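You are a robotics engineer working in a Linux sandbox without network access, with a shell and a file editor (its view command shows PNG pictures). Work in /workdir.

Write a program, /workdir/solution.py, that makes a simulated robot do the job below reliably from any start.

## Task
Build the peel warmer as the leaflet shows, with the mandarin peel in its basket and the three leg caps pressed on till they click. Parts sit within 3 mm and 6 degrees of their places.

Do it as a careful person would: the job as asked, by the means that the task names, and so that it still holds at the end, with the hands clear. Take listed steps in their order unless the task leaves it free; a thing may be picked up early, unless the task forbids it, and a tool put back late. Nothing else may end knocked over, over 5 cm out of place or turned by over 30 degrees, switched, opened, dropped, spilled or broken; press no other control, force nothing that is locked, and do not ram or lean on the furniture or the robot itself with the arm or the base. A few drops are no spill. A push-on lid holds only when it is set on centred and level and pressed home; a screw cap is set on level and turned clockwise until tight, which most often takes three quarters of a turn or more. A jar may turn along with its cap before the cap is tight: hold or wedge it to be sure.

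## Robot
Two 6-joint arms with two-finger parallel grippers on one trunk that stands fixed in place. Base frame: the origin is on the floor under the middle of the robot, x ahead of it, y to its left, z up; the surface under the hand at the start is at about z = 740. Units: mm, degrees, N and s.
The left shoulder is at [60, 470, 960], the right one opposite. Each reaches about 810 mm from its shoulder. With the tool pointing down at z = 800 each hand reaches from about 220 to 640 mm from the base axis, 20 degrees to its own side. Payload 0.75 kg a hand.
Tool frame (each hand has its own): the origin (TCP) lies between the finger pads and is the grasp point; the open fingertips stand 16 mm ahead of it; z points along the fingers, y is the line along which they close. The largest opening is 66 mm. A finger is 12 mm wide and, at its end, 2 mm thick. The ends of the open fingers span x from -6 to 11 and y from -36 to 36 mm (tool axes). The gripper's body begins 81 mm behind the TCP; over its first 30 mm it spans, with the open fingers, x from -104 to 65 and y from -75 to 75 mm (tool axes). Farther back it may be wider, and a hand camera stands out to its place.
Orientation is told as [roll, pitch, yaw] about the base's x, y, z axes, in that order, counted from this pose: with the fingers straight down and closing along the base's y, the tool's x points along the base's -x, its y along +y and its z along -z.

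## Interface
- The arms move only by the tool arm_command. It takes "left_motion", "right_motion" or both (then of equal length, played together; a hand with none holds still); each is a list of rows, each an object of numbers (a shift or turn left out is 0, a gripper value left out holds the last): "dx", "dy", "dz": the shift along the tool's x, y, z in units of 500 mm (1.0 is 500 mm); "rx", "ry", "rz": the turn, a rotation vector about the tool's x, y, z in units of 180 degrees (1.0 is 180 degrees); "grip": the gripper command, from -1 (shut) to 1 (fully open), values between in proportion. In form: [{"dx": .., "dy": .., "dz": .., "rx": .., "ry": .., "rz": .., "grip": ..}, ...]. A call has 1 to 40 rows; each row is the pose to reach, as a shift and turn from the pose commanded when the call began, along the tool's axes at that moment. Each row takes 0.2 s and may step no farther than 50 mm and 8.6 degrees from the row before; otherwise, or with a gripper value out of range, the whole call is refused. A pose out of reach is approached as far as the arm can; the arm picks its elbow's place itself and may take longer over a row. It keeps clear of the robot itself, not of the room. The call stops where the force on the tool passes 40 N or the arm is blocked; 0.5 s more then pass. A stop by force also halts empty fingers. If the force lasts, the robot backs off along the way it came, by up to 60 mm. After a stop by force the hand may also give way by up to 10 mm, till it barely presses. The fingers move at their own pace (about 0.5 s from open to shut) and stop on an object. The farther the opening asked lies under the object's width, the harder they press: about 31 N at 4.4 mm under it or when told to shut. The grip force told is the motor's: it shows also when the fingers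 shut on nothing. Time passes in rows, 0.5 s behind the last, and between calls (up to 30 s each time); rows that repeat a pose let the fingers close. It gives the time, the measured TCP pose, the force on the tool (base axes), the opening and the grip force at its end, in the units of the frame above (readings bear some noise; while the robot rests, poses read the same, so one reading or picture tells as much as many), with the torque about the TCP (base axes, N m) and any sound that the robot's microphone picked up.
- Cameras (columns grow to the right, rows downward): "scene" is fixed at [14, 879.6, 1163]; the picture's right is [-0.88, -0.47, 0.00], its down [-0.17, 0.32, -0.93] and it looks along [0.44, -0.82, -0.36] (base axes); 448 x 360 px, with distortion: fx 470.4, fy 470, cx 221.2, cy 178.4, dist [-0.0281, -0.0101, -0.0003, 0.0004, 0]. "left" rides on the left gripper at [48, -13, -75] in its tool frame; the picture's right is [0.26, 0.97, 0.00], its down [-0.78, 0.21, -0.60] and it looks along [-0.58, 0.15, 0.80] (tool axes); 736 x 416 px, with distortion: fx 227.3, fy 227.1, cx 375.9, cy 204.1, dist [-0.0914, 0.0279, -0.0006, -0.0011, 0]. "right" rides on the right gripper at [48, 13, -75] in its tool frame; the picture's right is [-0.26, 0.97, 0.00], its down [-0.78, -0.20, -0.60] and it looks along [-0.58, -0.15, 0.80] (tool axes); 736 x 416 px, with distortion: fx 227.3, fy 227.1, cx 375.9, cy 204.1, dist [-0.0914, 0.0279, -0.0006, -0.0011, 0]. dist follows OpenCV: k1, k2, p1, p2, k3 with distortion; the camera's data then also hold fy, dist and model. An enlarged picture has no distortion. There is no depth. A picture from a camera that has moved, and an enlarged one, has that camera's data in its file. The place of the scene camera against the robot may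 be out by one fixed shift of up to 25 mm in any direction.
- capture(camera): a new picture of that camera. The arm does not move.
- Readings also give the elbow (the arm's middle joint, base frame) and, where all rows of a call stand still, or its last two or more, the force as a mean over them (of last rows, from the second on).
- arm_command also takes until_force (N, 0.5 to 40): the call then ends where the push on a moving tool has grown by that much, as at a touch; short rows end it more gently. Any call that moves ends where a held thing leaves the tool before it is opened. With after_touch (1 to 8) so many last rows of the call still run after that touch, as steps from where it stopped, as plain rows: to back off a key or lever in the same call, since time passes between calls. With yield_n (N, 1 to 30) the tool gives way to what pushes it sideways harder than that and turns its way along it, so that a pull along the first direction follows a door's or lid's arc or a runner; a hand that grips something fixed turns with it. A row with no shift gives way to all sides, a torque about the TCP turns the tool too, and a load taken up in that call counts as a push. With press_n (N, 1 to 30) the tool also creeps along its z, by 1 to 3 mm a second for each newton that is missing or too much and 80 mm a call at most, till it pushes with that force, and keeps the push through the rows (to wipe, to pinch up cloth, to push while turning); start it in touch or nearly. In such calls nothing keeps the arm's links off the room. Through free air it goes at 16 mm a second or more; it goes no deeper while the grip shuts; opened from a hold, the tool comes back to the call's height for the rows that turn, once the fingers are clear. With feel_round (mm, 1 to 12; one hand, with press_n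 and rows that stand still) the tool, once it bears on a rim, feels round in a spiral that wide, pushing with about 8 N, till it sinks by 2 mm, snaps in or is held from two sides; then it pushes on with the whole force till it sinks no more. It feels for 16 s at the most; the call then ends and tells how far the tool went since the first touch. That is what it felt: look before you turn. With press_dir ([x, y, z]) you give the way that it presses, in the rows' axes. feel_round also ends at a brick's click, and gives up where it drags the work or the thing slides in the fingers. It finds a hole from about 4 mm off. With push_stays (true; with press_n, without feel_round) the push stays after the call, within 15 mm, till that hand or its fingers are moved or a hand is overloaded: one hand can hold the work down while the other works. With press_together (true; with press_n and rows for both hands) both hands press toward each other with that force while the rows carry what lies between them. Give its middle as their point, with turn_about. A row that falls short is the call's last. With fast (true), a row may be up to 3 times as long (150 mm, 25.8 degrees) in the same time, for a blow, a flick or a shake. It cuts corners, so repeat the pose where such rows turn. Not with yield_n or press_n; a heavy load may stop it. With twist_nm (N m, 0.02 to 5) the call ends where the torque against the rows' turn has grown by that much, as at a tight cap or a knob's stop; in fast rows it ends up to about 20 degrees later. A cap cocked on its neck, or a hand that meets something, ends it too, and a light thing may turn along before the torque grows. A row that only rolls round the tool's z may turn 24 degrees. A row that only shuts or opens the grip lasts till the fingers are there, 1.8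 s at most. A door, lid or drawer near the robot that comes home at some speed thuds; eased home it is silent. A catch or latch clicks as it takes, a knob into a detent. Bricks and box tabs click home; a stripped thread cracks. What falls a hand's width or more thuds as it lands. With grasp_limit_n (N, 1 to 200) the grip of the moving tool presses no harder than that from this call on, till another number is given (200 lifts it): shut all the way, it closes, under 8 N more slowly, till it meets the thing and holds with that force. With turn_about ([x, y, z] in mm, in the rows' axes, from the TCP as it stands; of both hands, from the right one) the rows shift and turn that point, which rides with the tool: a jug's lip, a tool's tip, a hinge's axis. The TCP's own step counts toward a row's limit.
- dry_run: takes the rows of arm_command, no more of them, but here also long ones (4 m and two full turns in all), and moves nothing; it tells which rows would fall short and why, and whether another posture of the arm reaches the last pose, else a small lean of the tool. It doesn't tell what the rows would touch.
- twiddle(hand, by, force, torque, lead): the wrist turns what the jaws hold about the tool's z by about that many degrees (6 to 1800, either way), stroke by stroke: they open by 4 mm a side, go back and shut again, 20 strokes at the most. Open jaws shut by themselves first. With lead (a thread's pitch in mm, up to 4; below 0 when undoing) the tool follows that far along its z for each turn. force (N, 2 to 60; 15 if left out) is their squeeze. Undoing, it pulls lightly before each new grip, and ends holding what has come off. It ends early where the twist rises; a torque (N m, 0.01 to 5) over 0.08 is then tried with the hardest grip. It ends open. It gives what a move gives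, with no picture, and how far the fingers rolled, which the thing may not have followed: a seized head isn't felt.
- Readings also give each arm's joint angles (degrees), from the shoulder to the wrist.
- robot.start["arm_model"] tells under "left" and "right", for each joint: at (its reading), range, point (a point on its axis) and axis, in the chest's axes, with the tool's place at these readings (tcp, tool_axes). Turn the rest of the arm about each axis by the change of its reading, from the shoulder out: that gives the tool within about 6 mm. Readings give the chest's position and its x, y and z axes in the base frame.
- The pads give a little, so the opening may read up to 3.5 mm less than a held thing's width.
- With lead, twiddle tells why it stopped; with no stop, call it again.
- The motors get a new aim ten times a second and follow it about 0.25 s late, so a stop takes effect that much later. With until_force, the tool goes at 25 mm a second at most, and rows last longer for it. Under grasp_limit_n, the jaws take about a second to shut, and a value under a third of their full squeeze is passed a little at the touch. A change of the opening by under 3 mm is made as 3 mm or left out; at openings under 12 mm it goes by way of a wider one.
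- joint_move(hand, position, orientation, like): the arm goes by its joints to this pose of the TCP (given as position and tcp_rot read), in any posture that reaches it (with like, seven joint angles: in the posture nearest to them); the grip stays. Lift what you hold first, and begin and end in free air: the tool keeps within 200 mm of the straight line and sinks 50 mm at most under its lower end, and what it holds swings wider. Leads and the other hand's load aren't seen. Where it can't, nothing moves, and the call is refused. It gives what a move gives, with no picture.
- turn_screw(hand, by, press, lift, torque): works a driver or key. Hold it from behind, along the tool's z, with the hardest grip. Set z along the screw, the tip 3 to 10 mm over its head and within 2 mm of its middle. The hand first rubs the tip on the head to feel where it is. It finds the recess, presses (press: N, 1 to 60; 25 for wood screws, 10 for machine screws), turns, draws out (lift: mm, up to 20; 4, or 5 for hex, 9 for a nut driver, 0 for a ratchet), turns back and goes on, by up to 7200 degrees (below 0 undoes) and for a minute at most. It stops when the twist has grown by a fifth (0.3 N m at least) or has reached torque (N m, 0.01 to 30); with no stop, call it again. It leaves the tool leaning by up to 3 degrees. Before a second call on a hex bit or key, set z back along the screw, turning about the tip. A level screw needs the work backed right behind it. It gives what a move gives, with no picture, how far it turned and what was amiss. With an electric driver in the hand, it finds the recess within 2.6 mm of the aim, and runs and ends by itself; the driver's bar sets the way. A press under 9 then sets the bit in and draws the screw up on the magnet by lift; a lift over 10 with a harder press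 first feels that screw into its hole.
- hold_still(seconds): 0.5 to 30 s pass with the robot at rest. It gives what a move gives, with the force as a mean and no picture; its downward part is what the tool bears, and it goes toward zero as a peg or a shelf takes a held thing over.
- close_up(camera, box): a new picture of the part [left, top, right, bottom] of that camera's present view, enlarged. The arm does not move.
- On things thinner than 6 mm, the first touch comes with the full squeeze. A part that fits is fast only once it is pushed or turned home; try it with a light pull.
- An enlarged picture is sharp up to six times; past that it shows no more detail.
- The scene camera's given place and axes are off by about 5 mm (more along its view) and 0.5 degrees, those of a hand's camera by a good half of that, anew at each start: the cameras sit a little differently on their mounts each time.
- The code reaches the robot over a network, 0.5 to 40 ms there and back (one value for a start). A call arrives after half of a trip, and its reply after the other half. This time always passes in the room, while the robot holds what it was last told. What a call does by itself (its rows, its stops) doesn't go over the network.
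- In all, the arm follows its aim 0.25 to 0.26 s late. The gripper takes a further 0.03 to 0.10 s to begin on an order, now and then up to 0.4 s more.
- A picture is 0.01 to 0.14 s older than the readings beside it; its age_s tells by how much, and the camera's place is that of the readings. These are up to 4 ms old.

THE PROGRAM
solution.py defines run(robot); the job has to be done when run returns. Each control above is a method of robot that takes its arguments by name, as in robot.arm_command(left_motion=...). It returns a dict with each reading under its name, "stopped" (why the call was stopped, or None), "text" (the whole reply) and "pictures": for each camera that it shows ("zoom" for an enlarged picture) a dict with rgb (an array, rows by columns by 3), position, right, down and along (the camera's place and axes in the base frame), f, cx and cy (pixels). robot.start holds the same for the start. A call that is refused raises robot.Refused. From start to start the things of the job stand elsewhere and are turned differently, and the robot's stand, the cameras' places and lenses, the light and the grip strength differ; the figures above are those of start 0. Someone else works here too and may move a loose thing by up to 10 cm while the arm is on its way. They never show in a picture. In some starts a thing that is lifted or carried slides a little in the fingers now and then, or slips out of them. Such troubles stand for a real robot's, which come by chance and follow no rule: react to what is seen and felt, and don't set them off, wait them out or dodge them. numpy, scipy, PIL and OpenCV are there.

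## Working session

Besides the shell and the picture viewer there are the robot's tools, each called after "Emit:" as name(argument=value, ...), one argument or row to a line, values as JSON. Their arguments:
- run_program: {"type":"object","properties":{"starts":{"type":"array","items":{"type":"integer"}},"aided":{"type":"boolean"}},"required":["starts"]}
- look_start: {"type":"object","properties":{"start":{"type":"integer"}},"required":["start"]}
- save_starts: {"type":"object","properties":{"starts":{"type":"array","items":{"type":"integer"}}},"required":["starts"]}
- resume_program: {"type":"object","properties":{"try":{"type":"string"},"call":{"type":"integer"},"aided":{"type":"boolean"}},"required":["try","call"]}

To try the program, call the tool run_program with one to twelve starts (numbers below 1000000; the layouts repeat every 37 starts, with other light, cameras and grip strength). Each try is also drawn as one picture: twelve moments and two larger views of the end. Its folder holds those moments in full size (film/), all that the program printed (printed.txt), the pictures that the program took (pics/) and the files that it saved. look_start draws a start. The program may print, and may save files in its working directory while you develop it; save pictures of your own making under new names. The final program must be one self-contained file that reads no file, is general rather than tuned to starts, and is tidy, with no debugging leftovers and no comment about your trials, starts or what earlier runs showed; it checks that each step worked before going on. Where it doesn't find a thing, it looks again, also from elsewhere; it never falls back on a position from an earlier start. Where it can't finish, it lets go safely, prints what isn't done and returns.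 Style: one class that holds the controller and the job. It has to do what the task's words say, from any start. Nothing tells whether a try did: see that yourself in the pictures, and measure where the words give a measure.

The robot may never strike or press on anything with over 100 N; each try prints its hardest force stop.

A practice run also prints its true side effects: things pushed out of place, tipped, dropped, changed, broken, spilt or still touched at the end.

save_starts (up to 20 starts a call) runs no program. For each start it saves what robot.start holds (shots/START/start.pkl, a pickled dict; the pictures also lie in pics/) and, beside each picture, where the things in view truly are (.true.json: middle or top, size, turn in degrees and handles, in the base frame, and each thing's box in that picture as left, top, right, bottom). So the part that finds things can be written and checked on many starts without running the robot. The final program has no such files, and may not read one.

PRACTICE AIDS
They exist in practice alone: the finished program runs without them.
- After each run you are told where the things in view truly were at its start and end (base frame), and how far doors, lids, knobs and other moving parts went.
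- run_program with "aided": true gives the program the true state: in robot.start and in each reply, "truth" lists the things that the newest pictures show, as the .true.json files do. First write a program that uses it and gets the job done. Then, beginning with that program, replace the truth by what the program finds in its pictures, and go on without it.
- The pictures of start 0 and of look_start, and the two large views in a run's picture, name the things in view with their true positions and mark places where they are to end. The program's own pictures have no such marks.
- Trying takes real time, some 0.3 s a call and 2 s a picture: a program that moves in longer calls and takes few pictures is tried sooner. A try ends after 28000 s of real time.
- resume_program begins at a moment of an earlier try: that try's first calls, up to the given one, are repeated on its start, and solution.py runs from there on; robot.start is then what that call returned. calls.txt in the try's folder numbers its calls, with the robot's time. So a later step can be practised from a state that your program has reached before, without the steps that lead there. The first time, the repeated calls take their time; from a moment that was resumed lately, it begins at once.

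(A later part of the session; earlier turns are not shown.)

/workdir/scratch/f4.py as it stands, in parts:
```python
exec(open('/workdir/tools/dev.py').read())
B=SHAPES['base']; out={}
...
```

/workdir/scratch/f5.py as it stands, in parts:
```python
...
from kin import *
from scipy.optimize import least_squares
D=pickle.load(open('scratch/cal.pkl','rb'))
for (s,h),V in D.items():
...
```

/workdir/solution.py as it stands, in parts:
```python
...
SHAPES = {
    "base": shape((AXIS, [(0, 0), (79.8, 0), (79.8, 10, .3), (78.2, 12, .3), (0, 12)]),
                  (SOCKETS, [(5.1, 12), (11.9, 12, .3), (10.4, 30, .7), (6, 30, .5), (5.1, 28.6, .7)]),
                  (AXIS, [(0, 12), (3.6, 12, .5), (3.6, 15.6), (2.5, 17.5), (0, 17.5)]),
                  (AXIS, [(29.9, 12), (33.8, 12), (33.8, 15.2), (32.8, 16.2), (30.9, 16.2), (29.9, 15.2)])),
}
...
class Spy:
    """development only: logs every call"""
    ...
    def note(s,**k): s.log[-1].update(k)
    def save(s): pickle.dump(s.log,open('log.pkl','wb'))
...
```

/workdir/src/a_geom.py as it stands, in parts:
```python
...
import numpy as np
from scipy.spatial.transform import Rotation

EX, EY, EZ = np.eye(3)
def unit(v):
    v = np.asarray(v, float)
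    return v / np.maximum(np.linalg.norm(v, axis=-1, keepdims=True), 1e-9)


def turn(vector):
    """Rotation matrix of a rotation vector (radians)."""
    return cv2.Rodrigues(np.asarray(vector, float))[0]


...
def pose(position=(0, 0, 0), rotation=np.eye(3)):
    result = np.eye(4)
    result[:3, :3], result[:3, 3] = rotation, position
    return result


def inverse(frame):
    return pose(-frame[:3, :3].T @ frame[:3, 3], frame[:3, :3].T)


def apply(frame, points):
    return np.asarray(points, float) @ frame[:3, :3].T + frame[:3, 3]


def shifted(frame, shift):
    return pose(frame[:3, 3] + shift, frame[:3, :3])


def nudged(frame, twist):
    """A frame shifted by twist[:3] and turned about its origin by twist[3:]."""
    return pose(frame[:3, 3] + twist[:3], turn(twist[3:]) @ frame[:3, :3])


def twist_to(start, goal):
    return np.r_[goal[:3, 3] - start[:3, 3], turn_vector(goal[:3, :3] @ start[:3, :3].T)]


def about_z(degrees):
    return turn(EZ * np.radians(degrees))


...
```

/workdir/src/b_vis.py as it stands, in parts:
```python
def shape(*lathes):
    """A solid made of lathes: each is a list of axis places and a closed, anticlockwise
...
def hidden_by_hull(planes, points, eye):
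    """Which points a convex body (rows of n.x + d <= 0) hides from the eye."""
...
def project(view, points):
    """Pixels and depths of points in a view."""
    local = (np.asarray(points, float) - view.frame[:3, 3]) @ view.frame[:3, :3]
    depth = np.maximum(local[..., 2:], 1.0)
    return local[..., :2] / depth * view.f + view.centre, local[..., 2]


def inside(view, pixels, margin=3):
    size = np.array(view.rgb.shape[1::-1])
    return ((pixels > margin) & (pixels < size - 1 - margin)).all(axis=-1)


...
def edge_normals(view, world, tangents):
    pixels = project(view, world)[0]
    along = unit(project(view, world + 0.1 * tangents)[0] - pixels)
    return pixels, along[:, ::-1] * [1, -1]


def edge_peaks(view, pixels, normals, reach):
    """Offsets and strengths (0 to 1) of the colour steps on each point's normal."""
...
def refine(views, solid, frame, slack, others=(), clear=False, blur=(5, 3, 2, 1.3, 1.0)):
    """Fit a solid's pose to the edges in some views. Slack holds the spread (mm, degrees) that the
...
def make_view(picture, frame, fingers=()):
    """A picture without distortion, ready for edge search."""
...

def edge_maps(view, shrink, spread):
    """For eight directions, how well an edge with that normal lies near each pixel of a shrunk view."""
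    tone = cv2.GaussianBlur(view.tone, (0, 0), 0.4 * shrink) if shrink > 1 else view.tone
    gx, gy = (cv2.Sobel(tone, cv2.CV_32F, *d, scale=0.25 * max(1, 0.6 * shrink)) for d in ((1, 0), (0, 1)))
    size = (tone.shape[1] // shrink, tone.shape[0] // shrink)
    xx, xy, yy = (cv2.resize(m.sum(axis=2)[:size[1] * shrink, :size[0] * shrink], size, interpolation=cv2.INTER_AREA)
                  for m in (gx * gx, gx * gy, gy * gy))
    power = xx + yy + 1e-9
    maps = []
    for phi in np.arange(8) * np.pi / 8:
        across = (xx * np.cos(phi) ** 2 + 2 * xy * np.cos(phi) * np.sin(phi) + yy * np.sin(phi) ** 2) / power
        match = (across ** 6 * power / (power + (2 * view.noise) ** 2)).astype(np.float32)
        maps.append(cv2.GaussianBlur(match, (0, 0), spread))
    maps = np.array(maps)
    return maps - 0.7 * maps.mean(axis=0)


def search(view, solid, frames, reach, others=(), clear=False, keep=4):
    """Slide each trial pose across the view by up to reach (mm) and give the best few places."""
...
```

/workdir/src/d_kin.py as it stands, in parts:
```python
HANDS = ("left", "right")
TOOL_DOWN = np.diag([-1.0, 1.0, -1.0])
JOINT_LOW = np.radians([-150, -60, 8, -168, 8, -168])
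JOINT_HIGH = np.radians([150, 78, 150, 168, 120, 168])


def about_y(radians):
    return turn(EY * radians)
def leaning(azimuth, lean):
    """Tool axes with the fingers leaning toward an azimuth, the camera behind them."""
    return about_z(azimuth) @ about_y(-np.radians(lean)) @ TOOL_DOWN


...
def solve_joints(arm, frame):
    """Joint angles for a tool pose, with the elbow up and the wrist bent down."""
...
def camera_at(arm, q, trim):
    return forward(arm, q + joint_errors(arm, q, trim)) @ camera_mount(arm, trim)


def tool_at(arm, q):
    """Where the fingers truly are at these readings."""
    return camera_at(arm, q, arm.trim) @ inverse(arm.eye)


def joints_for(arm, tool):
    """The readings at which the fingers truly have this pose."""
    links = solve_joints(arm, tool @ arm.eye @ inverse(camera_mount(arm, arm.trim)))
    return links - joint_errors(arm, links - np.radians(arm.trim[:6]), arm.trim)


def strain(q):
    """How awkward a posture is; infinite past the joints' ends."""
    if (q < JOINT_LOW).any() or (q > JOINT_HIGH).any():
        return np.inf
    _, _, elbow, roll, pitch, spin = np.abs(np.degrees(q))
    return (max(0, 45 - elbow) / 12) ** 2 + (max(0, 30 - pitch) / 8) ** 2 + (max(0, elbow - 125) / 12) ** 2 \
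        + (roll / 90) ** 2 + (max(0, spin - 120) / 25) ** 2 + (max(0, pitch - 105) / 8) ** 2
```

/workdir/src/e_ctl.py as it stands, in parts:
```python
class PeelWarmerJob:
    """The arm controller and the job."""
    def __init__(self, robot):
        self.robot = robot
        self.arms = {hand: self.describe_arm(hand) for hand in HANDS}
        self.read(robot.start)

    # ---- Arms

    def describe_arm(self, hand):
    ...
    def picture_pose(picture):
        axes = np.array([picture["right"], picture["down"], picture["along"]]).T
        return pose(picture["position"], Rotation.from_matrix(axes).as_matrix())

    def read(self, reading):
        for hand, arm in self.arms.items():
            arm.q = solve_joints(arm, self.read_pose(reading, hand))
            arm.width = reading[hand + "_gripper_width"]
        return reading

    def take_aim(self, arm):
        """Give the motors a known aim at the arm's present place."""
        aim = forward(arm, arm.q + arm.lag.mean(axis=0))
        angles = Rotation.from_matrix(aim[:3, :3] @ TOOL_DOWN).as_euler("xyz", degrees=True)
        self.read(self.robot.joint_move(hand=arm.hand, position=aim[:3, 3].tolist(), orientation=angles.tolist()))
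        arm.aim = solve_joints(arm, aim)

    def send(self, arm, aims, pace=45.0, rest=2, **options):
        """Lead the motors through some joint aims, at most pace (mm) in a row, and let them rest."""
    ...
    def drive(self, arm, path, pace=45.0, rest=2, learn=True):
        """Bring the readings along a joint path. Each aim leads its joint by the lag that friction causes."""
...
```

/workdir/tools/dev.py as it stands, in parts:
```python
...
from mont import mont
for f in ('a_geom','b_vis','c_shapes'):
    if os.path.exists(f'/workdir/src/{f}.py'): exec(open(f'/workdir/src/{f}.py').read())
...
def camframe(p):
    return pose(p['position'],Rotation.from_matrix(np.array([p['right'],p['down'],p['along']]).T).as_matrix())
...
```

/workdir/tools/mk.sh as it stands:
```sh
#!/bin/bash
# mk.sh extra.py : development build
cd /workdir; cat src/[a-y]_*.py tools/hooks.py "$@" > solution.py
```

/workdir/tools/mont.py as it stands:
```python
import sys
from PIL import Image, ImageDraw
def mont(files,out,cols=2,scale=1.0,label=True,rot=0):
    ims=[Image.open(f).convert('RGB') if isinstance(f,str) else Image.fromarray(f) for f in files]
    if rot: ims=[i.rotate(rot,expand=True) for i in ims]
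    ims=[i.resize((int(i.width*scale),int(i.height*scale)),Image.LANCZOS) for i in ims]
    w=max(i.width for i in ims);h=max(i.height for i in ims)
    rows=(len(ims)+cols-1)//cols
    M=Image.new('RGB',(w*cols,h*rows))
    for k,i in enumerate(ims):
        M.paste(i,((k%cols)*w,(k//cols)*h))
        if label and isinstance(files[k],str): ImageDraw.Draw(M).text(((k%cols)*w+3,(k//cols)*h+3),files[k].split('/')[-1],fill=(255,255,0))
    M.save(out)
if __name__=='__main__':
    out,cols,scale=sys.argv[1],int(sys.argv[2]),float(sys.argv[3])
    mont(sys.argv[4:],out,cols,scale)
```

```bash
cd /workdir && python3 - <<'E'
import re
s=open('src/e_ctl.py').read()
s=s.replace('''        self.arms = {hand: self.describe_arm(hand) for hand in HANDS}
''','''        self.arms = {hand: self.describe_arm(hand) for hand in HANDS}
        self.table = 740.0
        self.sightings = []
        self.base = None
''')
open('src/e_ctl.py','w').write(s)
E
cat > src/f_look.py <<'E'

    # ---- Looking

    def photo(self, arm, point=None, radius=None):
        """A view from a hand's camera, enlarged around a point if one is given."""
        if point is None:
            picture = self.robot.capture(camera=arm.hand)["pictures"][arm.hand]
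        else:
            box = zoom_box(self.robot.start["pictures"][arm.hand], camera_at(arm, arm.q, arm.trim), point, radius)
            picture = self.robot.close_up(camera=arm.hand, box=box)["pictures"]["zoom"]
        q = solve_joints(arm, self.picture_pose(picture) @ inverse(arm.mount))
        view = make_view(picture, camera_at(arm, q, arm.trim))
        view.q = q
        return view

    def adjust(self):
        """Fit both arms' joint offsets, sag and camera mounts, and the table's height, to all sightings of the base."""
        spread = np.r_[np.tile(TRIM_SPREAD, 2), 5.0, 1e3, 1e3, 1e3]
        prior = np.r_[np.zeros(32), 740.0, self.base[:2, 3], heading(self.base)]

        def misfit(x):
            trims, base = dict(left=x[:16], right=x[16:32]), pose([x[33], x[34], x[32]], about_z(x[35]))
            errors = []
            for arm, q, seen in self.sightings:
                frame = camera_at(arm, q, trims[arm.hand]) @ seen
                errors.append(twist_to(nearest_third(base, frame), frame) / SIGHTING_SPREAD)
            errors = np.ravel(errors)
            return np.r_[errors / (1 + (errors / 3) ** 2) ** 0.25, (x - prior) / spread]

        start = np.r_[self.arms["left"].trim, self.arms["right"].trim, self.table, prior[33:]]
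        fit = least_squares(misfit, start, x_scale=np.minimum(spread, 5), max_nfev=15, diff_step=None)
        self.arms["left"].trim, self.arms["right"].trim, self.table = fit.x[:16], fit.x[16:32], fit.x[32]
        self.base = pose([fit.x[33], fit.x[34], self.table], about_z(fit.x[35]))
        return fit.fun[:-36].reshape(-1, 6)
E
python3 - <<'E'
s=open('/workdir/src/a_geom.py').read()
s=s.replace("from scipy.spatial.transform","from scipy.optimize import least_squares\nfrom scipy.spatial.transform")
s=s.rstrip('\n')+'''


def heading(frame):
    return np.degrees(np.arctan2(frame[1, 0], frame[0, 0]))


def nearest_third(frame, other):
    """Of the three like-looking turns of a frame about its axis, the one nearest to another frame."""
    return frame @ pose(rotation=about_z(120 * np.round(heading(inverse(frame) @ other) / 120)))


'''
open('/workdir/src/a_geom.py','w').write(s)
s=open('/workdir/src/b_vis.py').read()
s=s.replace('''def edge_maps(''','''def zoom_box(picture, camera, point, radius):
    """The part of a camera's wide picture that holds a ball."""
    centre = apply(inverse(camera), point)
    side = unit(np.cross(centre, EY))
    ring = [centre + radius * turn(unit(centre) * a) @ side for a in np.arange(12) * np.pi / 6]
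    lens = np.array([[picture["f"], 0, picture["cx"]], [0, picture["fy"], picture["cy"]], [0, 0, 1]])
    pixels = cv2.projectPoints(np.array(ring), np.zeros(3), np.zeros(3), lens, np.asarray(picture["dist"]))[0][:, 0]
    size = np.array(picture["rgb"].shape[1::-1], float)
    half = size / 2 * np.clip((np.ptp(pixels, axis=0) / size).max(), 1 / 6, 1)
    middle = np.clip((pixels.min(axis=0) + pixels.max(axis=0)) / 2, half, size - half)
    return [int(round(x)) for x in np.r_[middle - half, middle + half]]


def edge_maps(''')
open('/workdir/src/b_vis.py','w').write(s)
s=open('/workdir/src/d_kin.py').read()
s=s.replace('''JOINT_HIGH = np.radians([150, 78, 150, 168, 120, 168])
''','''JOINT_HIGH = np.radians([150, 78, 150, 168, 120, 168])
TRIM_SPREAD = np.r_[[3.0] * 6, 0.1, 0.15, 0.4, 0.4, [3.5] * 3, [0.4] * 3]
SIGHTING_SPREAD = np.r_[[0.3] * 3, np.radians([0.12] * 3)]
''')
open('/workdir/src/d_kin.py','w').write(s)
E
cat > scratch/x2.py <<'E'
def view_pose(a,target,az,lean,spin,dist,pix=(0,-125)):
    R=leaning(az,lean)@about_z(spin); ray=unit(np.r_[np.array(pix)/227,1]); C=R@a.eye[:3,:3]
    return pose(target-dist*C@ray-R@a.eye[:3,3],R)
def bearing(a,p): return np.degrees(np.arctan2(p[1]-a.shoulder[1],p[0]-a.shoulder[0]))
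def locate(v,S,T,reach,yaws=(0,),ks=(0,)):
    eye=v.frame[:3,3]
    c=search(v,S,[shifted(T@pose(rotation=about_z(y)),(T[:3,3]-eye)*k) for k in ks for y in yaws],reach,keep=2)
    return max((refine([v],S,x,(20,10),blur=(8,5,3,2,1.3,1)) for x in c),key=lambda r:r.found)
VIEWS=[(0,15,0,340),(-35,25,35,290),(35,25,-35,290),(0,40,0,260),(20,12,55,260),(-20,12,-55,260),(0,28,0,215)]
def park(j,a): j.drive(a,[joints_for(a,pose([300,np.sign(a.shoulder[1])*480,1020],TOOL_DOWN))])
def calib(r,j,T0):
    for h in HANDS:
        a=j.arms[h]; j.take_aim(a); a.opening=0
    for h in HANDS: park(j,j.arms[h])
    j.base=T0
    for h in HANDS:
        a=j.arms[h]
        for n,(az,le,sp,d) in enumerate(VIEWS):
            c=apply(j.base,[0,0,12])
            for ex in range(0,40,4):
                T=view_pose(a,c,bearing(a,c)+az*(1-ex/50),le+ex,sp,d); q=joints_for(a,T)
                if strain(q)<3: break
            else: print('skip',h,n); continue
            if T[2,3]<900: T[2,3]=900; q=joints_for(a,T)
            j.drive(a,[q],rest=3); r.tag='cal'
            v=j.photo(a,c,160 if n==0 else 110); r.note(h=h,cam=v.frame)
            f=locate(v,SHAPES['base'],j.base,70 if n==0 else 30,(0,),(-.1,-.05,0,.05,.1) if n==0 else (-.03,0,.03))
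            if f.found>.45: j.sightings.append((a,v.q,inverse(v.frame)@f.frame)); e=j.adjust()
            r.note(found=f.found,fit=f.frame,e=e,trim=a.trim,base=j.base)
        park(j,a)
    print('cal',np.round(j.base[:3,3],1),round(heading(j.base),1),'rms',np.round(np.sqrt((e**2).mean(0)),1),len(j.sightings))
    for h in HANDS: print(np.round(j.arms[h].trim,1).tolist())
    r.note(trims={h:j.arms[h].trim for h in HANDS},base=j.base)
def true(r,name):
    return [t for t in r.start['truth'] if t['name']==name]
E
cat > scratch/x3.py <<'E'
def run(robot):
    r=Spy(robot); j=PeelWarmerJob(r)
    try:
        t=true(r,'peel warmer base')[0]
        calib(r,j,pose([*t['centre'][:2],740],about_z(t['yaw']+90)))
        # gripper pictures: right hand shown to the left camera
        a,b=j.arms['left'],j.arms['right']
        for op in(66,0):
          b.opening=op
          for k,(az,le,sp) in enumerate([(90,20,90),(90,20,0),(90,20,-90),(90,20,45),(90,20,-45)]):
            T=pose([400,-110,960],leaning(az,le)@about_z(sp)); q=joints_for(b,T); j.drive(b,[q],rest=4)
            c=apply(tool_at(b,b.q),[0,0,-70])
            j.drive(a,[joints_for(a,view_pose(a,c,-75,68,0,330))],rest=3)
            r.tag='grip'; v=j.photo(a,c,140); r.note(h='left',cam=v.frame,tool=tool_at(b,b.q),op=op)
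            v=j.photo(a,apply(tool_at(b,b.q),[0,0,-25]),60); r.note(h='left',cam=v.frame,tool=tool_at(b,b.q),op=op)
        park(j,a); park(j,b)
        for h in HANDS:
            a=j.arms[h]
            for op in(66,48,33,16,0):
                a.opening=op; j.send(a,[a.aim],rest=5); r.tag='own'
                v=j.photo(a); r.note(h=h,cam=v.frame,tool=tool_at(a,v.q),op=op)
                v=j.photo(a,apply(tool_at(a,a.q),[0,0,5]),28); r.note(h=h,cam=v.frame,tool=tool_at(a,v.q),op=op)
    finally: r.save()
E
tools/mk.sh scratch/x2.py scratch/x3.py; python3 -c "
import pickle;s=pickle.load(open('shots/0/start.pkl','rb'))
exec(open('solution.py').read())
class R: start=s
j=PeelWarmerJob(R)
np.set_printoptions(precision=1,suppress=True)
for c in ([476,67,752],[588,-72,752],[410,70,752]):
  c=np.array(c,float);a=j.arms['left']
  for az,le,sp,d in VIEWS:
    T=view_pose(a,c,bearing(a,c)+az,le,sp,d);q=joints_for(a,T);print(T[:3,3],np.degrees(q),round(strain(q),1))
c=np.array([400,-134,1026.]);T=view_pose(a,c,-75,68,0,330);print(T[:3,3],np.degrees(joints_for(a,T)))
b=j.arms['right']
for sp in(90,-90):print(np.degrees(joints_for(b,pose([400,-110,960],leaning(90,20)@about_z(sp)))))
"
```

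```text
[ 429.9  113.9 1006.6] [-43.9  32.1  61.7  -0.1  71.2   0.2] 0.0
[458.2 146.8 949.3] [-32.2  32.6  74.4 -21.5  57.3  91.2] 0.1
[393.   88.3 947.7] [-55.9  31.5  76.5  21.7  56.3 -91.4] 0.1
[401.4 145.4 901. ] [-43.4  21.4 108.2  -2.6  10.5   3.1] 6.0
[447.7  70.9 933.9] [-47.5  46.3  51.8   5.   71.   30.4] 0.0
[472.7 103.7 932.4] [-39.8  45.3  53.8  -5.2  70.  -29.4] 0.0
[445.2 105.2 883.6] [-43.3  35.3  84.6  -0.7  32.1   1.3] 0.0
[ 543.3  -23.8 1006.6] [-45.6  69.5   0.   -0.   95.5   0.1] inf
[572.5   8.3 949.3] [-37.2  74.8   0.  -17.   86.7  76.8] inf
[505.7 -48.3 947.7] [-54.2  74.8   0.   16.9  86.7 -76.6] inf
[515.7   8.6 901. ] [-45.3  50.8  58.5  -0.6  30.7   0.9] 0.0
[559.8 -67.3 933.9] [-48.3  76.3   0.    4.6  92.6  33.1] inf
[585.8 -35.2 932.4] [-42.6  76.4   0.   -4.7  92.6 -32.5] inf
[558.3 -32.9 883.6] [-45.2  80.8   0.   -0.3  71.2   0.6] inf
[ 368.   120.5 1006.6] [-48.6  22.5  75.7  -0.1  66.7   0.2] 0.0
[398.8 151.  949.3] [-35.5  24.2  87.1 -23.   53.8  94.6] 0.1
[329.1  98.  947.7] [-62.   23.2  88.8  23.2  53.  -94.8] 0.1
[342.1 154.3 901. ] [-48.   14.  118.5  -4.3   7.5   4.9] inf
[382.1  76.2 933.9] [-52.6  36.2  68.8   5.3  64.1  29.3] 0.0
[409.7 106.9 932.4] [-44.1  35.5  70.3  -5.6  63.4 -28.3] 0.0
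[382.4 110.6 883.6] [-47.9  27.8  96.9  -0.9  27.3   1.6] 0.1
[ 341.6   91.8 1124.2] [-40.5   2.7 100.1 -69.6  34.1  80.2]
[40.6 31.  73.4 16.9 63.3 34.6]
[  40.6   31.    73.4   16.9   63.3 -145.4]
```

Emit:
run_program(
  starts=[0],
  aided=true,
)

```text
start 0: the program ran to its end; ended at 154 s after 104 calls; force stops 0; side effects: none; picture: runs/010_start0/film.png
truly, at the start (base frame, mm): peel warmer base middle [476.0, 67.0, 755.0], turned -89.0 degrees; tealight holder middle [297.0, 232.0, 754.0], turned 115.0 degrees; tealight middle [298.0, 316.0, 756.0], turned 105.0 degrees; glass chimney middle [344.0, 449.0, 774.0], turned 126.0 degrees; brass leg middle [415.0, 215.0, 807.0], turned -90.0 degrees; brass leg middle [480.0, 215.0, 807.0], turned -90.0 degrees; brass leg middle [545.0, 215.0, 807.0], turned -90.0 degrees; pot ring middle [489.0, 375.0, 759.0], turned -90.0 degrees; copper pot middle [510.0, -108.0, 776.0], turned -90.0 degrees; steeping basket middle [565.0, -232.0, 772.0], turned 107.0 degrees; mandarin peel middle [404.0, -107.0, 758.0], turned 103.0 degrees; copper lid middle [447.0, -229.0, 764.0], turned -87.0 degrees; leg cap middle [361.0, -260.0, 757.0], turned 146.0 degrees; leg cap middle [440.0, -305.0, 757.0], turned 78.0 degrees; leg cap middle [317.0, -156.0, 757.0], turned -54.0 degrees; peel warmer parts board middle [435.0, -200.0, 744.0], turned -90.0 degrees
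truly, at the end (base frame, mm): peel warmer base middle [476.0, 67.0, 755.0], turned -89.0 degrees; tealight holder middle [297.0, 232.0, 754.0], turned 115.0 degrees; tealight middle [298.0, 316.0, 756.0], turned 105.0 degrees; glass chimney middle [344.0, 449.0, 774.0], turned 126.0 degrees; brass leg middle [415.0, 215.0, 807.0], turned -90.0 degrees; brass leg middle [480.0, 215.0, 807.0], turned -90.0 degrees; brass leg middle [545.0, 215.0, 807.0], turned -90.0 degrees; pot ring middle [489.0, 375.0, 759.0], turned -90.0 degrees; copper pot middle [510.0, -108.0, 776.0], turned -90.0 degrees; steeping basket middle [565.0, -232.0, 772.0], turned 107.0 degrees; mandarin peel middle [404.0, -107.0, 758.0], turned 103.0 degrees; copper lid middle [447.0, -229.0, 764.0], turned -87.0 degrees; leg cap middle [361.0, -260.0, 757.0], turned 146.0 degrees; leg cap middle [440.0, -305.0, 757.0], turned 78.0 degrees; leg cap middle [317.0, -156.0, 757.0], turned -54.0 degrees; peel warmer parts board middle [435.0, 330.0, 753.0], turned -90.0 degrees
skip left 3
cal [469.3  69.9 741.8] 1.1 rms [0.4 0.4 0.4 0.7 1.  0.4] 13
[-1.0, -0.1, -0.2, 3.5, 2.8, 0.1, 0.0, 0.0, 0.2, -0.4, 2.3, 2.9, -2.6, -0.3, -0.3, -0.2]
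[-1.7, -0.9, 0.6, 5.2, 1.6, -0.1, 0.0, -0.0, -0.1, -0.3, -2.1, -0.2, -6.9, 0.1, 0.1, 0.1]
```

```bash
cd /workdir && python3 - <<'E'
s=open('tools/dev.py').read()
s=s.replace("('a_geom','b_vis','c_shapes')","('a_geom','b_vis','c_shapes','d_kin')")
s+='''
def load(run): return pickle.load(open(glob.glob(f'/workdir/runs/{run}*/log.pkl')[0],'rb'))
def vw(d,cam=None):
    p=dict(list(d['pictures'].values())[0])
    if p['rgb'].ndim<3: p['rgb']=cv2.imdecode(p['rgb'],1)[...,::-1]
    v=make_view(p,d.get('cam',camframe(p)) if cam is None else cam); v.d=d; return v
def line(im,v,P,col=(0,255,0),s=1):
    p=(project(v,np.array(P,float))[0]+.5)*s-.5
    cv2.polylines(im,[np.round(p*16).astype(np.int32)],False,col,1,cv2.LINE_AA,4)
'''
open('tools/dev.py','w').write(s)
E
cat > scratch/v1.py <<'E'
exec(open('/workdir/tools/dev.py').read())
L=load('010'); G=[d for d in L if d['tag']=='grip' and d['pictures']]
ims=[]
for d in G[0:10:2]+[G[10]]:
    v=vw(d); im=np.ascontiguousarray((255*(v.rgb/255)**.6).astype(np.uint8)); T=d['tool']
    for k,c in enumerate(((255,0,0),(0,255,0),(0,0,255))): line(im,v,apply(T,[[0,0,0],np.eye(3)[k]*30]),c)
    line(im,v,apply(T,[[-104,-75,-81],[65,-75,-81],[65,75,-81],[-104,75,-81],[-104,-75,-81]]),(255,255,0))
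    ims.append(im[:,100:640])
mont(ims,'scratch/a.png',3)
for d in [d for d in L if d['tag']=='cal' and d['pictures']][:3]+G[:2]:
    p=d['pictures']['zoom'];print(d['args'],p['f'],p['cx'],p['cy'],d.get('found'))
E
python3 scratch/v1.py
```

```text
{'camera': 'left', 'box': [133, 0, 617, 274]} 320.0 367.7 308.2 0.671805522823898
{'camera': 'left', 'box': [194, 0, 573, 214]} 409.0 351.7 396.7 0.6589757621637443
{'camera': 'left', 'box': [177, 0, 562, 217]} 402.8 378.4 391.3 0.6094741691897083
{'camera': 'left', 'box': [158, 0, 586, 242]} 362.4 372.7 350.9 None
{'camera': 'left', 'box': [284, 0, 487, 115]} 732.6 332.8 707.2 None
```

View /workdir/scratch/a.png

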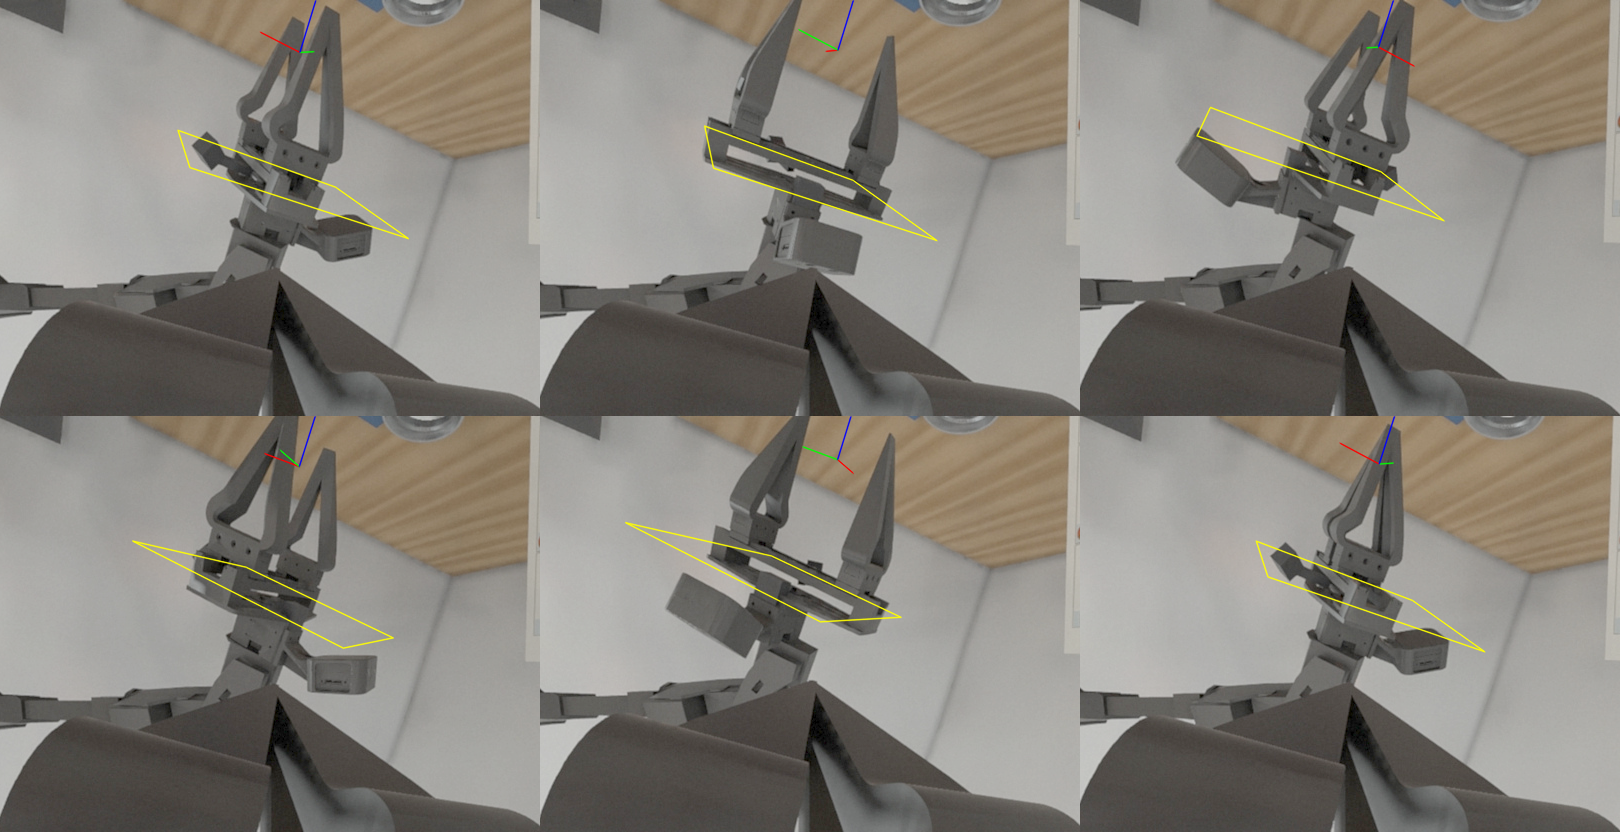

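```bash
cd /workdir && cat >> tools/dev.py <<'E'
def rect(v,T,U,V,ur,vr,px=4,grid=10,o=(0,0,0),gam=.6):
    """rectify onto plane through o spanned by U,V in frame T; V grows upward"""
    u,w=np.meshgrid(np.arange(*ur,1/px),np.arange(*vr,1/px)[::-1])
    P=apply(T,u[...,None]*U+w[...,None]*V+o); p=project(v,P)[0].astype(np.float32)
    im=cv2.remap(v.rgb,p[...,0],p[...,1],cv2.INTER_CUBIC); im=np.ascontiguousarray((255*(im/255)**gam).astype(np.uint8)); ov=im.copy()
    for a in range(int(np.ceil(ur[0]/grid))*grid,int(ur[1])+1,grid):
        x=int(round((a-ur[0])*px)); cv2.line(ov,(x,0),(x,9999),(255,0,0) if a==0 else (0,255,255),1)
    for a in range(int(np.ceil(vr[0]/grid))*grid,int(vr[1])+1,grid):
        y=int(round((vr[1]-a)*px-1)); cv2.line(ov,(0,y),(9999,y),(255,0,0) if a==0 else (0,255,255),1)
    im=cv2.addWeighted(im,.7,ov,.3,0)
    for a in range(int(np.ceil(ur[0]/grid/2))*grid*2,int(ur[1])+1,grid*2): cv2.putText(im,str(a),(int((a-ur[0])*px)-8,10),0,.36,(255,255,0),1)
    for a in range(int(np.ceil(vr[0]/grid))*grid,int(vr[1])+1,grid): cv2.putText(im,str(a),(0,int((vr[1]-a)*px)+3),0,.36,(255,255,0),1)
    return im
E
cat > scratch/v1.py <<'E'
exec(open('/workdir/tools/dev.py').read())
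L=load('010'); G=[d for d in L if d['tag']=='grip' and d['pictures']]
ims=[]
for i,U,o in((0,EX,(0,36,0)),(4,EX,(0,-36,0)),(2,EY,(0,0,0))):
    d=G[i];v=vw(d); print(apply(inverse(d['tool']),v.frame[:3,3]))
    ims.append(rect(v,d['tool'],U,EZ,(-110,90),(-200,30),3,o=o))
mont(ims,'scratch/a.png',3)
E
python3 scratch/v1.py
```

```text
[ 91.28 314.62 -37.98]
[ -91.52 -316.02  -40.42]
[-315.78   92.04  -42.52]
```

View /workdir/scratch/a.png

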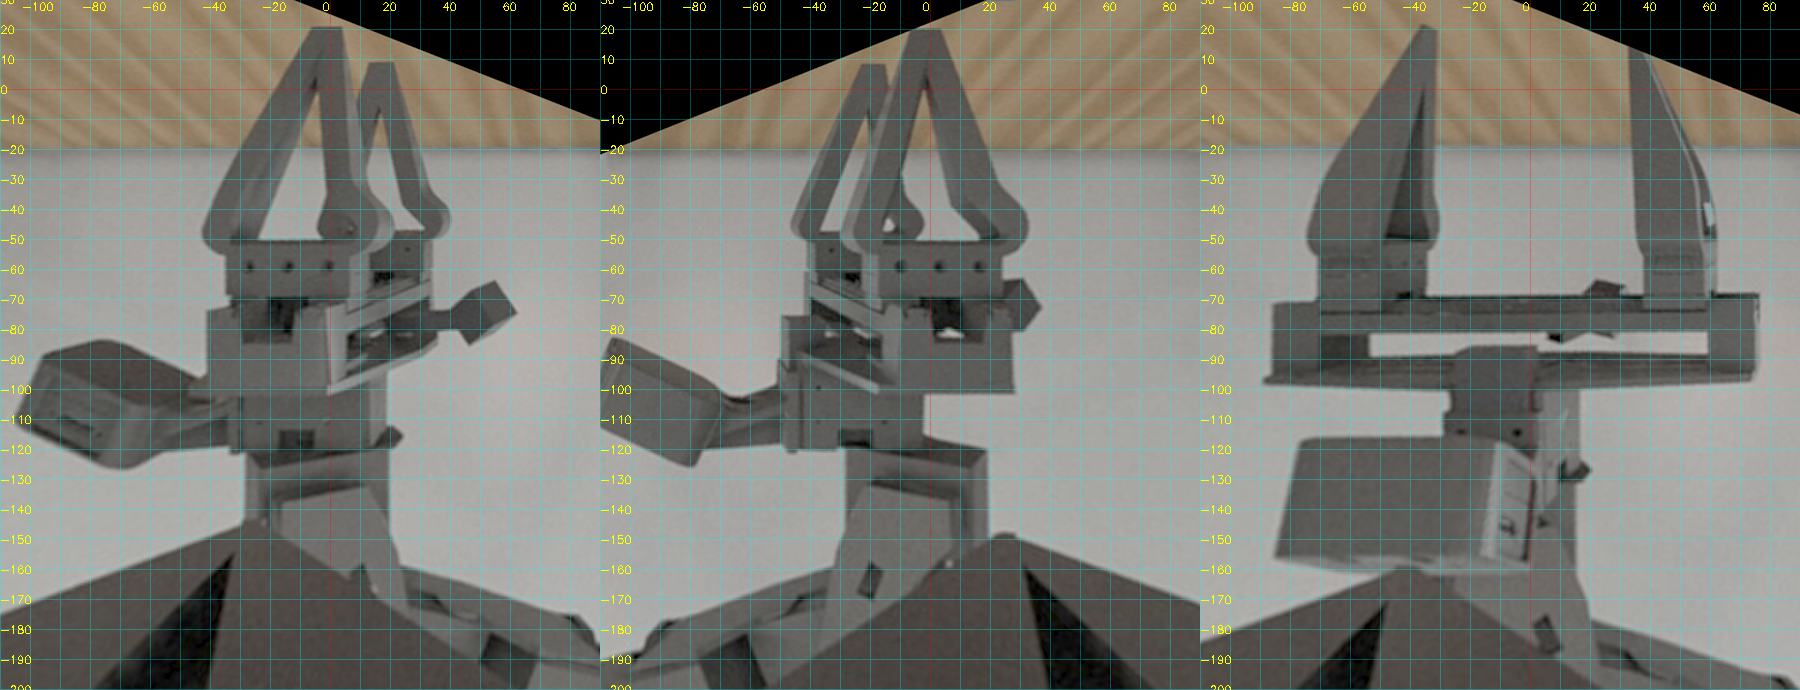

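```bash
cd /workdir && cat > scratch/v1.py <<'E'
exec(open('/workdir/tools/dev.py').read())
L=load('010'); G=[d for d in L if d['tag']=='own' and 'zoom' in d['pictures']]
ims=[]
for d in [G[i] for i in (1,3,6,8)]:
    v=vw(d); im=np.ascontiguousarray((255*np.clip(v.rgb/130,0,1)**.8).astype(np.uint8)); T=d['tool']; o=d['op']/2
    for s in(-1,1): line(im,v,apply(T,[[-10,s*o,0],[-5,s*o,16],[5,s*o,16],[10,s*o,0]]))
    ims.append(im); print(d['h'],d['op'],v.f)
mont(ims,'scratch/a.png',2)
E
python3 scratch/v1.py
```

```text
left 48 664.9
left 16 664.9
right 48 676.8
right 16 676.8
```

View /workdir/scratch/a.png

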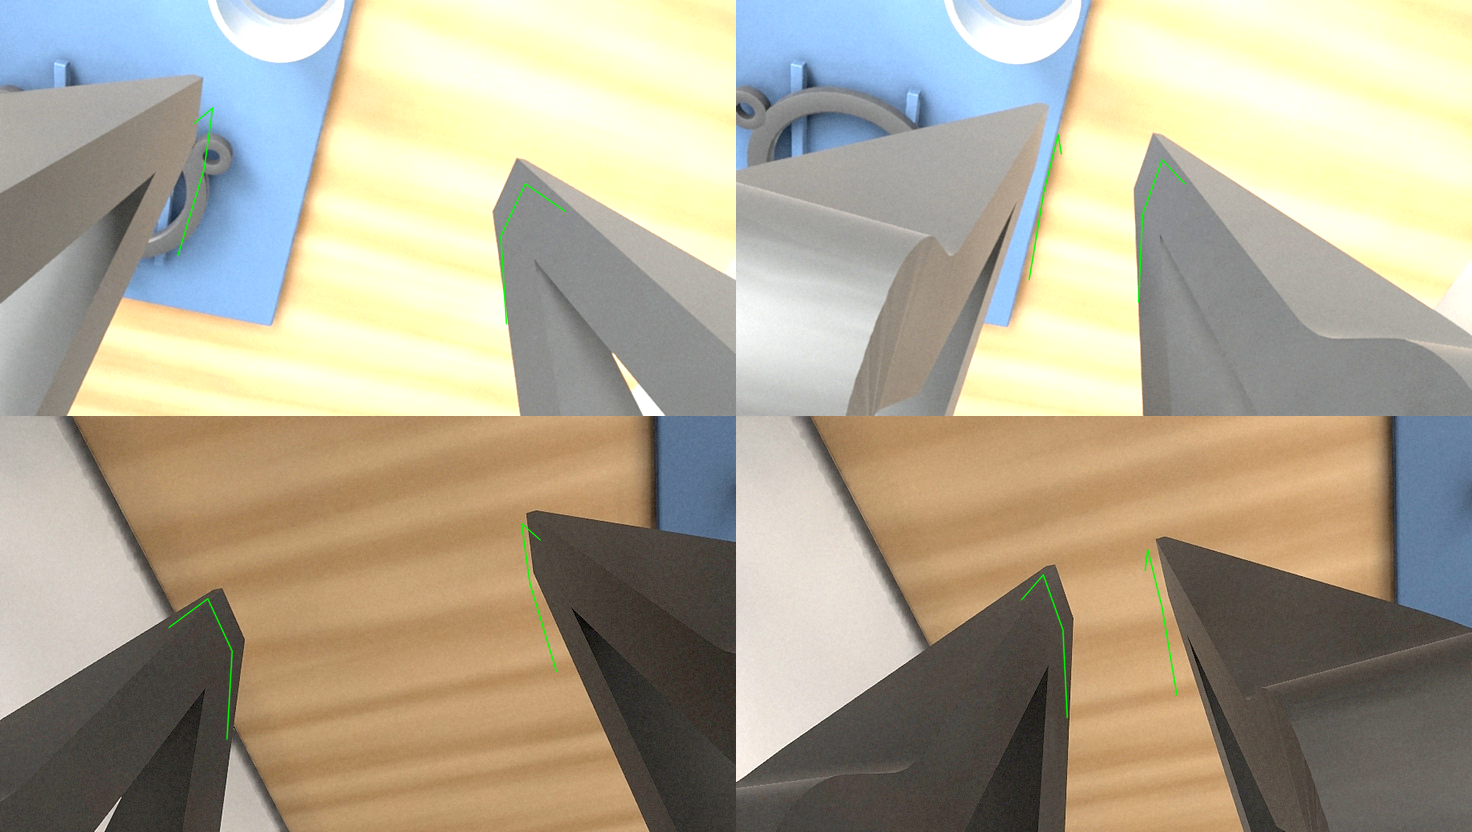

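```bash
cd /workdir && cat > scratch/g1.py <<'E'
exec(open('/workdir/tools/dev.py').read())
from scipy.spatial import ConvexHull
L=load('010'); G=[d for d in L if d['tag']=='own' and d['pictures']]
V=[vw(d) for d in G]
for v in V: v.frame=inverse(v.d['tool'])@v.frame; v.f0=v.frame.copy()
Z=[v for v in V if 'zoom' in v.d['pictures']]
obs={1:{(-1,0):(203,78),(-1,1):(195,128),(-1,2):(156,172),(1,0):(517,158),(1,1):(493,210),(1,2):(534,259)},
3:{(-1,0):(312,106),(-1,2):(281,203),(1,0):(418,133),(1,1):(398,188),(1,2):(424,235)},
6:{(-1,0):(222,172),(-1,1):(245,223),(-1,2):(205,272),(1,0):(526,97),(1,1):(533,156),(1,2):(572,191)},
8:{(-1,0):(319,149),(-1,1):(337,202),(-1,2):(312,249),(1,0):(420,123),(1,2):(451,215)}}
def res(x):
    o=[]
    for i,ob in obs.items():
        v=Z[i]; v.frame=shifted(v.f0,x[:3] if i<5 else x[3:6])
        for (s,k),p in ob.items():
            y=s*(v.d['op']/2+x[9]); P=[(x[6],y,16),(-x[6],y,16),(x[7],y,x[8])][k]; o+=list(project(v,P)[0]-p)
    return np.array(o)
f=least_squares(res,[0]*6+[5,0,0,0]); print(f.x,np.abs(f.fun).max(),f.fun.std()); print(Z[1].frame[:3,3],Z[6].frame[:3,3])
e0=f.x[:6]
# wire model
def verts(p):
    w,t,xc,yc,xd,yd,xe,ze,xf,xg,g=p[:11]
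    return dict(A=(w,0,16),B=(-w,0,16),a=(w,t,16),b=(-w,t,16),C=(xc,0,-25),c=(xc,yc,-25),D=(xd,0,-45),d=(xd,yd,-45),E=(xe,0,ze),F=(xf,0,-30),G=(xg,0,-45))
SEG=['AB','Aa','AC','ac','BD','EF','EG','ab','bd']
def pts(p,op,eye):
    W=verts(p); P=[];T=[];hull=[]
    for s in(-1,1):
        w={k:np.array([v[0],s*(v[1]+op/2+p[10]),v[2]]) for k,v in W.items()}
        hull.append(ConvexHull([w[k] for k in 'ABabCcDd']).equations+[0,0,0,.4])
        hull.append(ConvexHull([(x,s*(y+op/2),z) for x,z in((12,-30),(25,-40),(28,-55),(0,-55)) for y in(-.5,30)]).equations)
        for a,b in SEG:
            n=dict(Aa=2,AB=8,ab=8).get(a+b,30); t=(np.arange(n)[:,None]+.5)/n
            P.append(w[a]+t*(w[b]-w[a])); T.append(np.tile(unit(w[b]-w[a]),(n,1)))
    P=np.concatenate(P);T=np.concatenate(T)
    vis=None if eye is None else ~np.any([hidden_by_hull(h,P,eye) for h in hull],0)
    return P,T,vis
x=np.r_[f.x[6],1.5,16,19,-23,25,f.x[7],f.x[8],7,-14,f.x[9],e0,np.zeros(6),np.zeros(len(V))]; x0=x.copy()
sig=np.r_[[3]*11,[5]*6,[.005]*6,[.3]*len(V)]
def fr(v,x): k=0 if v.d['h']=='left' else 3; return nudged(v.f0,np.r_[x[11+k:14+k],x[17+k:20+k]])
for s in (14,10,7,5,3,2,1.5,1,1):
    D=[]
    for i,v in enumerate(V):
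        v.frame=fr(v,x); P,T,vis=pts(x,v.d['op']+x[23+i//2],v.frame[:3,3]); vis&=inside(v,project(v,P)[0])
        px,nr=edge_normals(v,P[vis],T[vis]); off,st=edge_peaks(v,px,nr,int(2.5*s+2)); m=st*np.exp(-.5*(off/s)**2); tot=m.sum(1)
        D.append((v,vis,px+nr*((m*off).sum(1)/(tot+1e-9))[:,None],nr,np.sqrt(tot/(tot+.25))))
    def res(x):
        o=[(x-x0)/sig]
        for i,(v,vis,q,nr,w) in enumerate(D):
            v.frame=fr(v,x); o.append(((project(v,pts2(x,v.d['op']+x[23+i//2])[vis])[0]-q)*nr).sum(1)*w/s/2)
        return np.concatenate(o)
    def pts2(p,op):
        W=verts(p);o=[]
        for sg in(-1,1):
            w={k:np.array([v[0],sg*(v[1]+op/2+p[10]),v[2]]) for k,v in W.items()}
            for a,b in SEG:
                n=dict(Aa=2,AB=8,ab=8).get(a+b,30); o.append(w[a]+(np.arange(n)[:,None]+.5)/n*(w[b]-w[a]))
        return np.concatenate(o)
    x=least_squares(res,x,max_nfev=2,x_scale=sig).x
print(dict(zip('w,t,xc,yc,xd,yd,xe,ze,xf,xg,g'.split(','),x.round(2).tolist())));print(fr(V[0],x)[:3,3],fr(V[-1],x)[:3,3],np.degrees(x[17:23]),x[23:33])
ims=[]
for i in(2,3,12,17):
    v=V[i];v.frame=fr(v,x); P,T,vis=pts(x,v.d['op']+x[23+i//2],v.frame[:3,3]); im=np.ascontiguousarray((255*np.clip(v.rgb/130,0,1)**.8).astype(np.uint8))
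    for u in project(v,P[vis])[0]: cv2.circle(im,(int(u[0]*16),int(u[1]*16)),16,(0,255,0),-1,cv2.LINE_AA,4)
    ims.append(im)
mont(ims,'scratch/a.png',2)
E
time python3 scratch/g1.py
```

```text
[-1.53  2.14 -5.64  2.29 -1.35 -7.51  4.92  1.48 -7.11  1.  ] 9.670443183684597 3.336257708176552
[ 45.4  -11.34 -79.59] [ 50.79  11.97 -82.28]
{'w': 5.32, 't': -0.15, 'xc': 15.28, 'yc': 14.0, 'xd': -13.01, 'yd': 25.01, 'xe': 2.04, 'ze': -8.47, 'xf': 7.7, 'xg': -9.17, 'g': 0.76}
[ 45.24 -10.08 -78.86] [ 49.72  11.01 -81.63] [ 0.88 -0.13 -0.3  -0.6   0.25  0.09] [-0.34  0.    0.31  0.3  -0.56 -0.26  0.08  0.43  0.39 -0.35]
real	0m4.561s
user	0m5.568s
sys	0m0.144s
```

View /workdir/scratch/a.png

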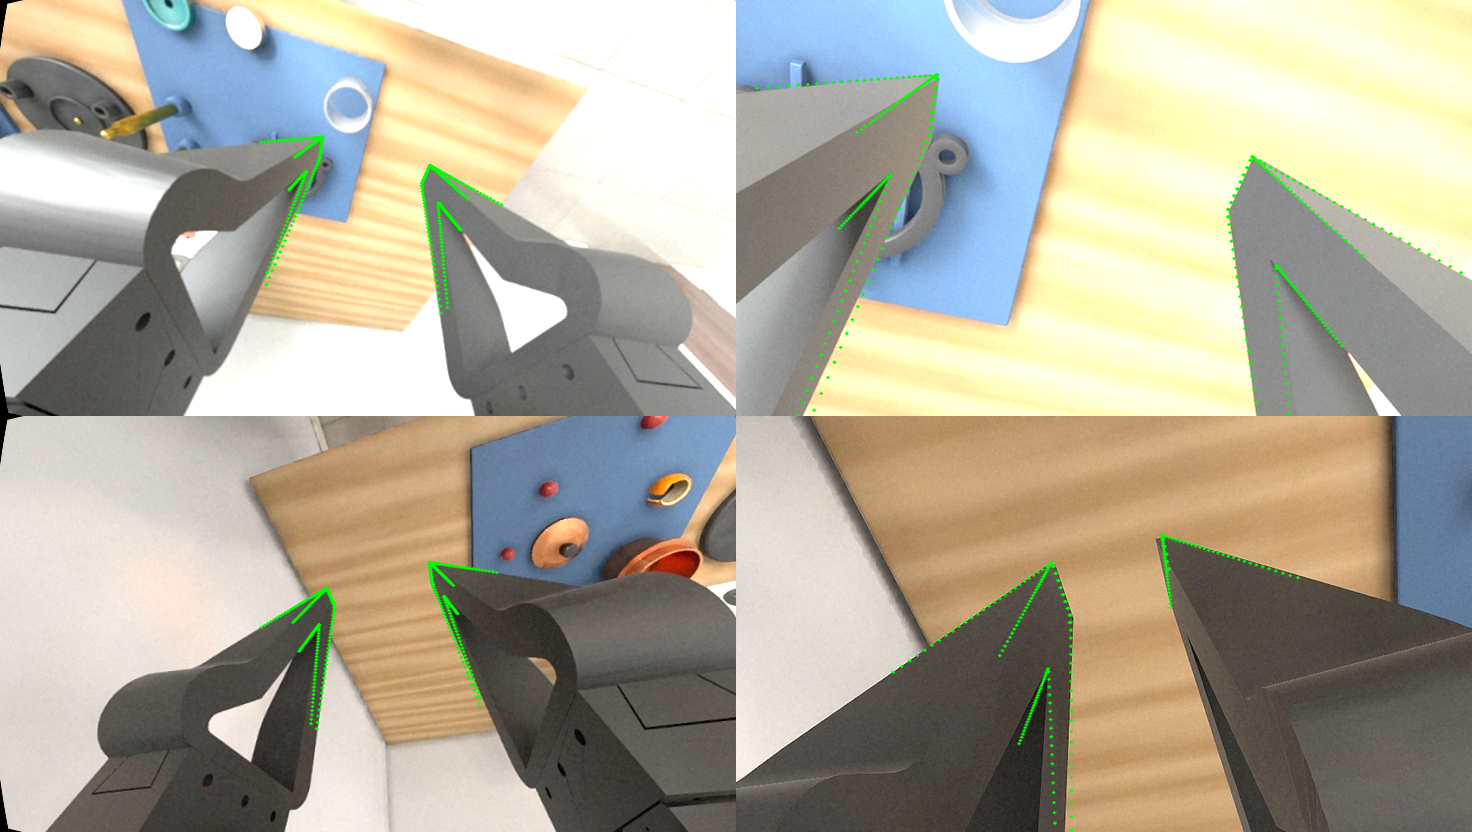

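```bash
cd /workdir && cat > scratch/v1.py <<'E'
exec(open('/workdir/tools/dev.py').read())
L=load('010'); G=[d for d in L if d['tag']=='grip' and d['pictures']]
ims=[]
for i,U,o in((1,EX,(0,34,0)),(5,EX,(0,-34,0)),(13,EY,(0,0,0)),(3,EY,(0,0,0))):
    d=G[i];v=vw(d); print(apply(inverse(d['tool']),v.frame[:3,3]))
    ims.append(rect(v,d['tool'],U,EZ,(-45,35) if i<3 or i==5 else ((-40,40) if i==13 else (-75,5)),(-60,25),7,o=o,grid=5,gam=.55))
mont(ims,'scratch/a.png',2)
E
python3 scratch/v1.py
```

```text
[ 91.28 314.62 -37.98]
[ -91.52 -316.06  -40.51]
[-315.77   92.98  -43.6 ]
[-315.78   92.04  -42.52]
```

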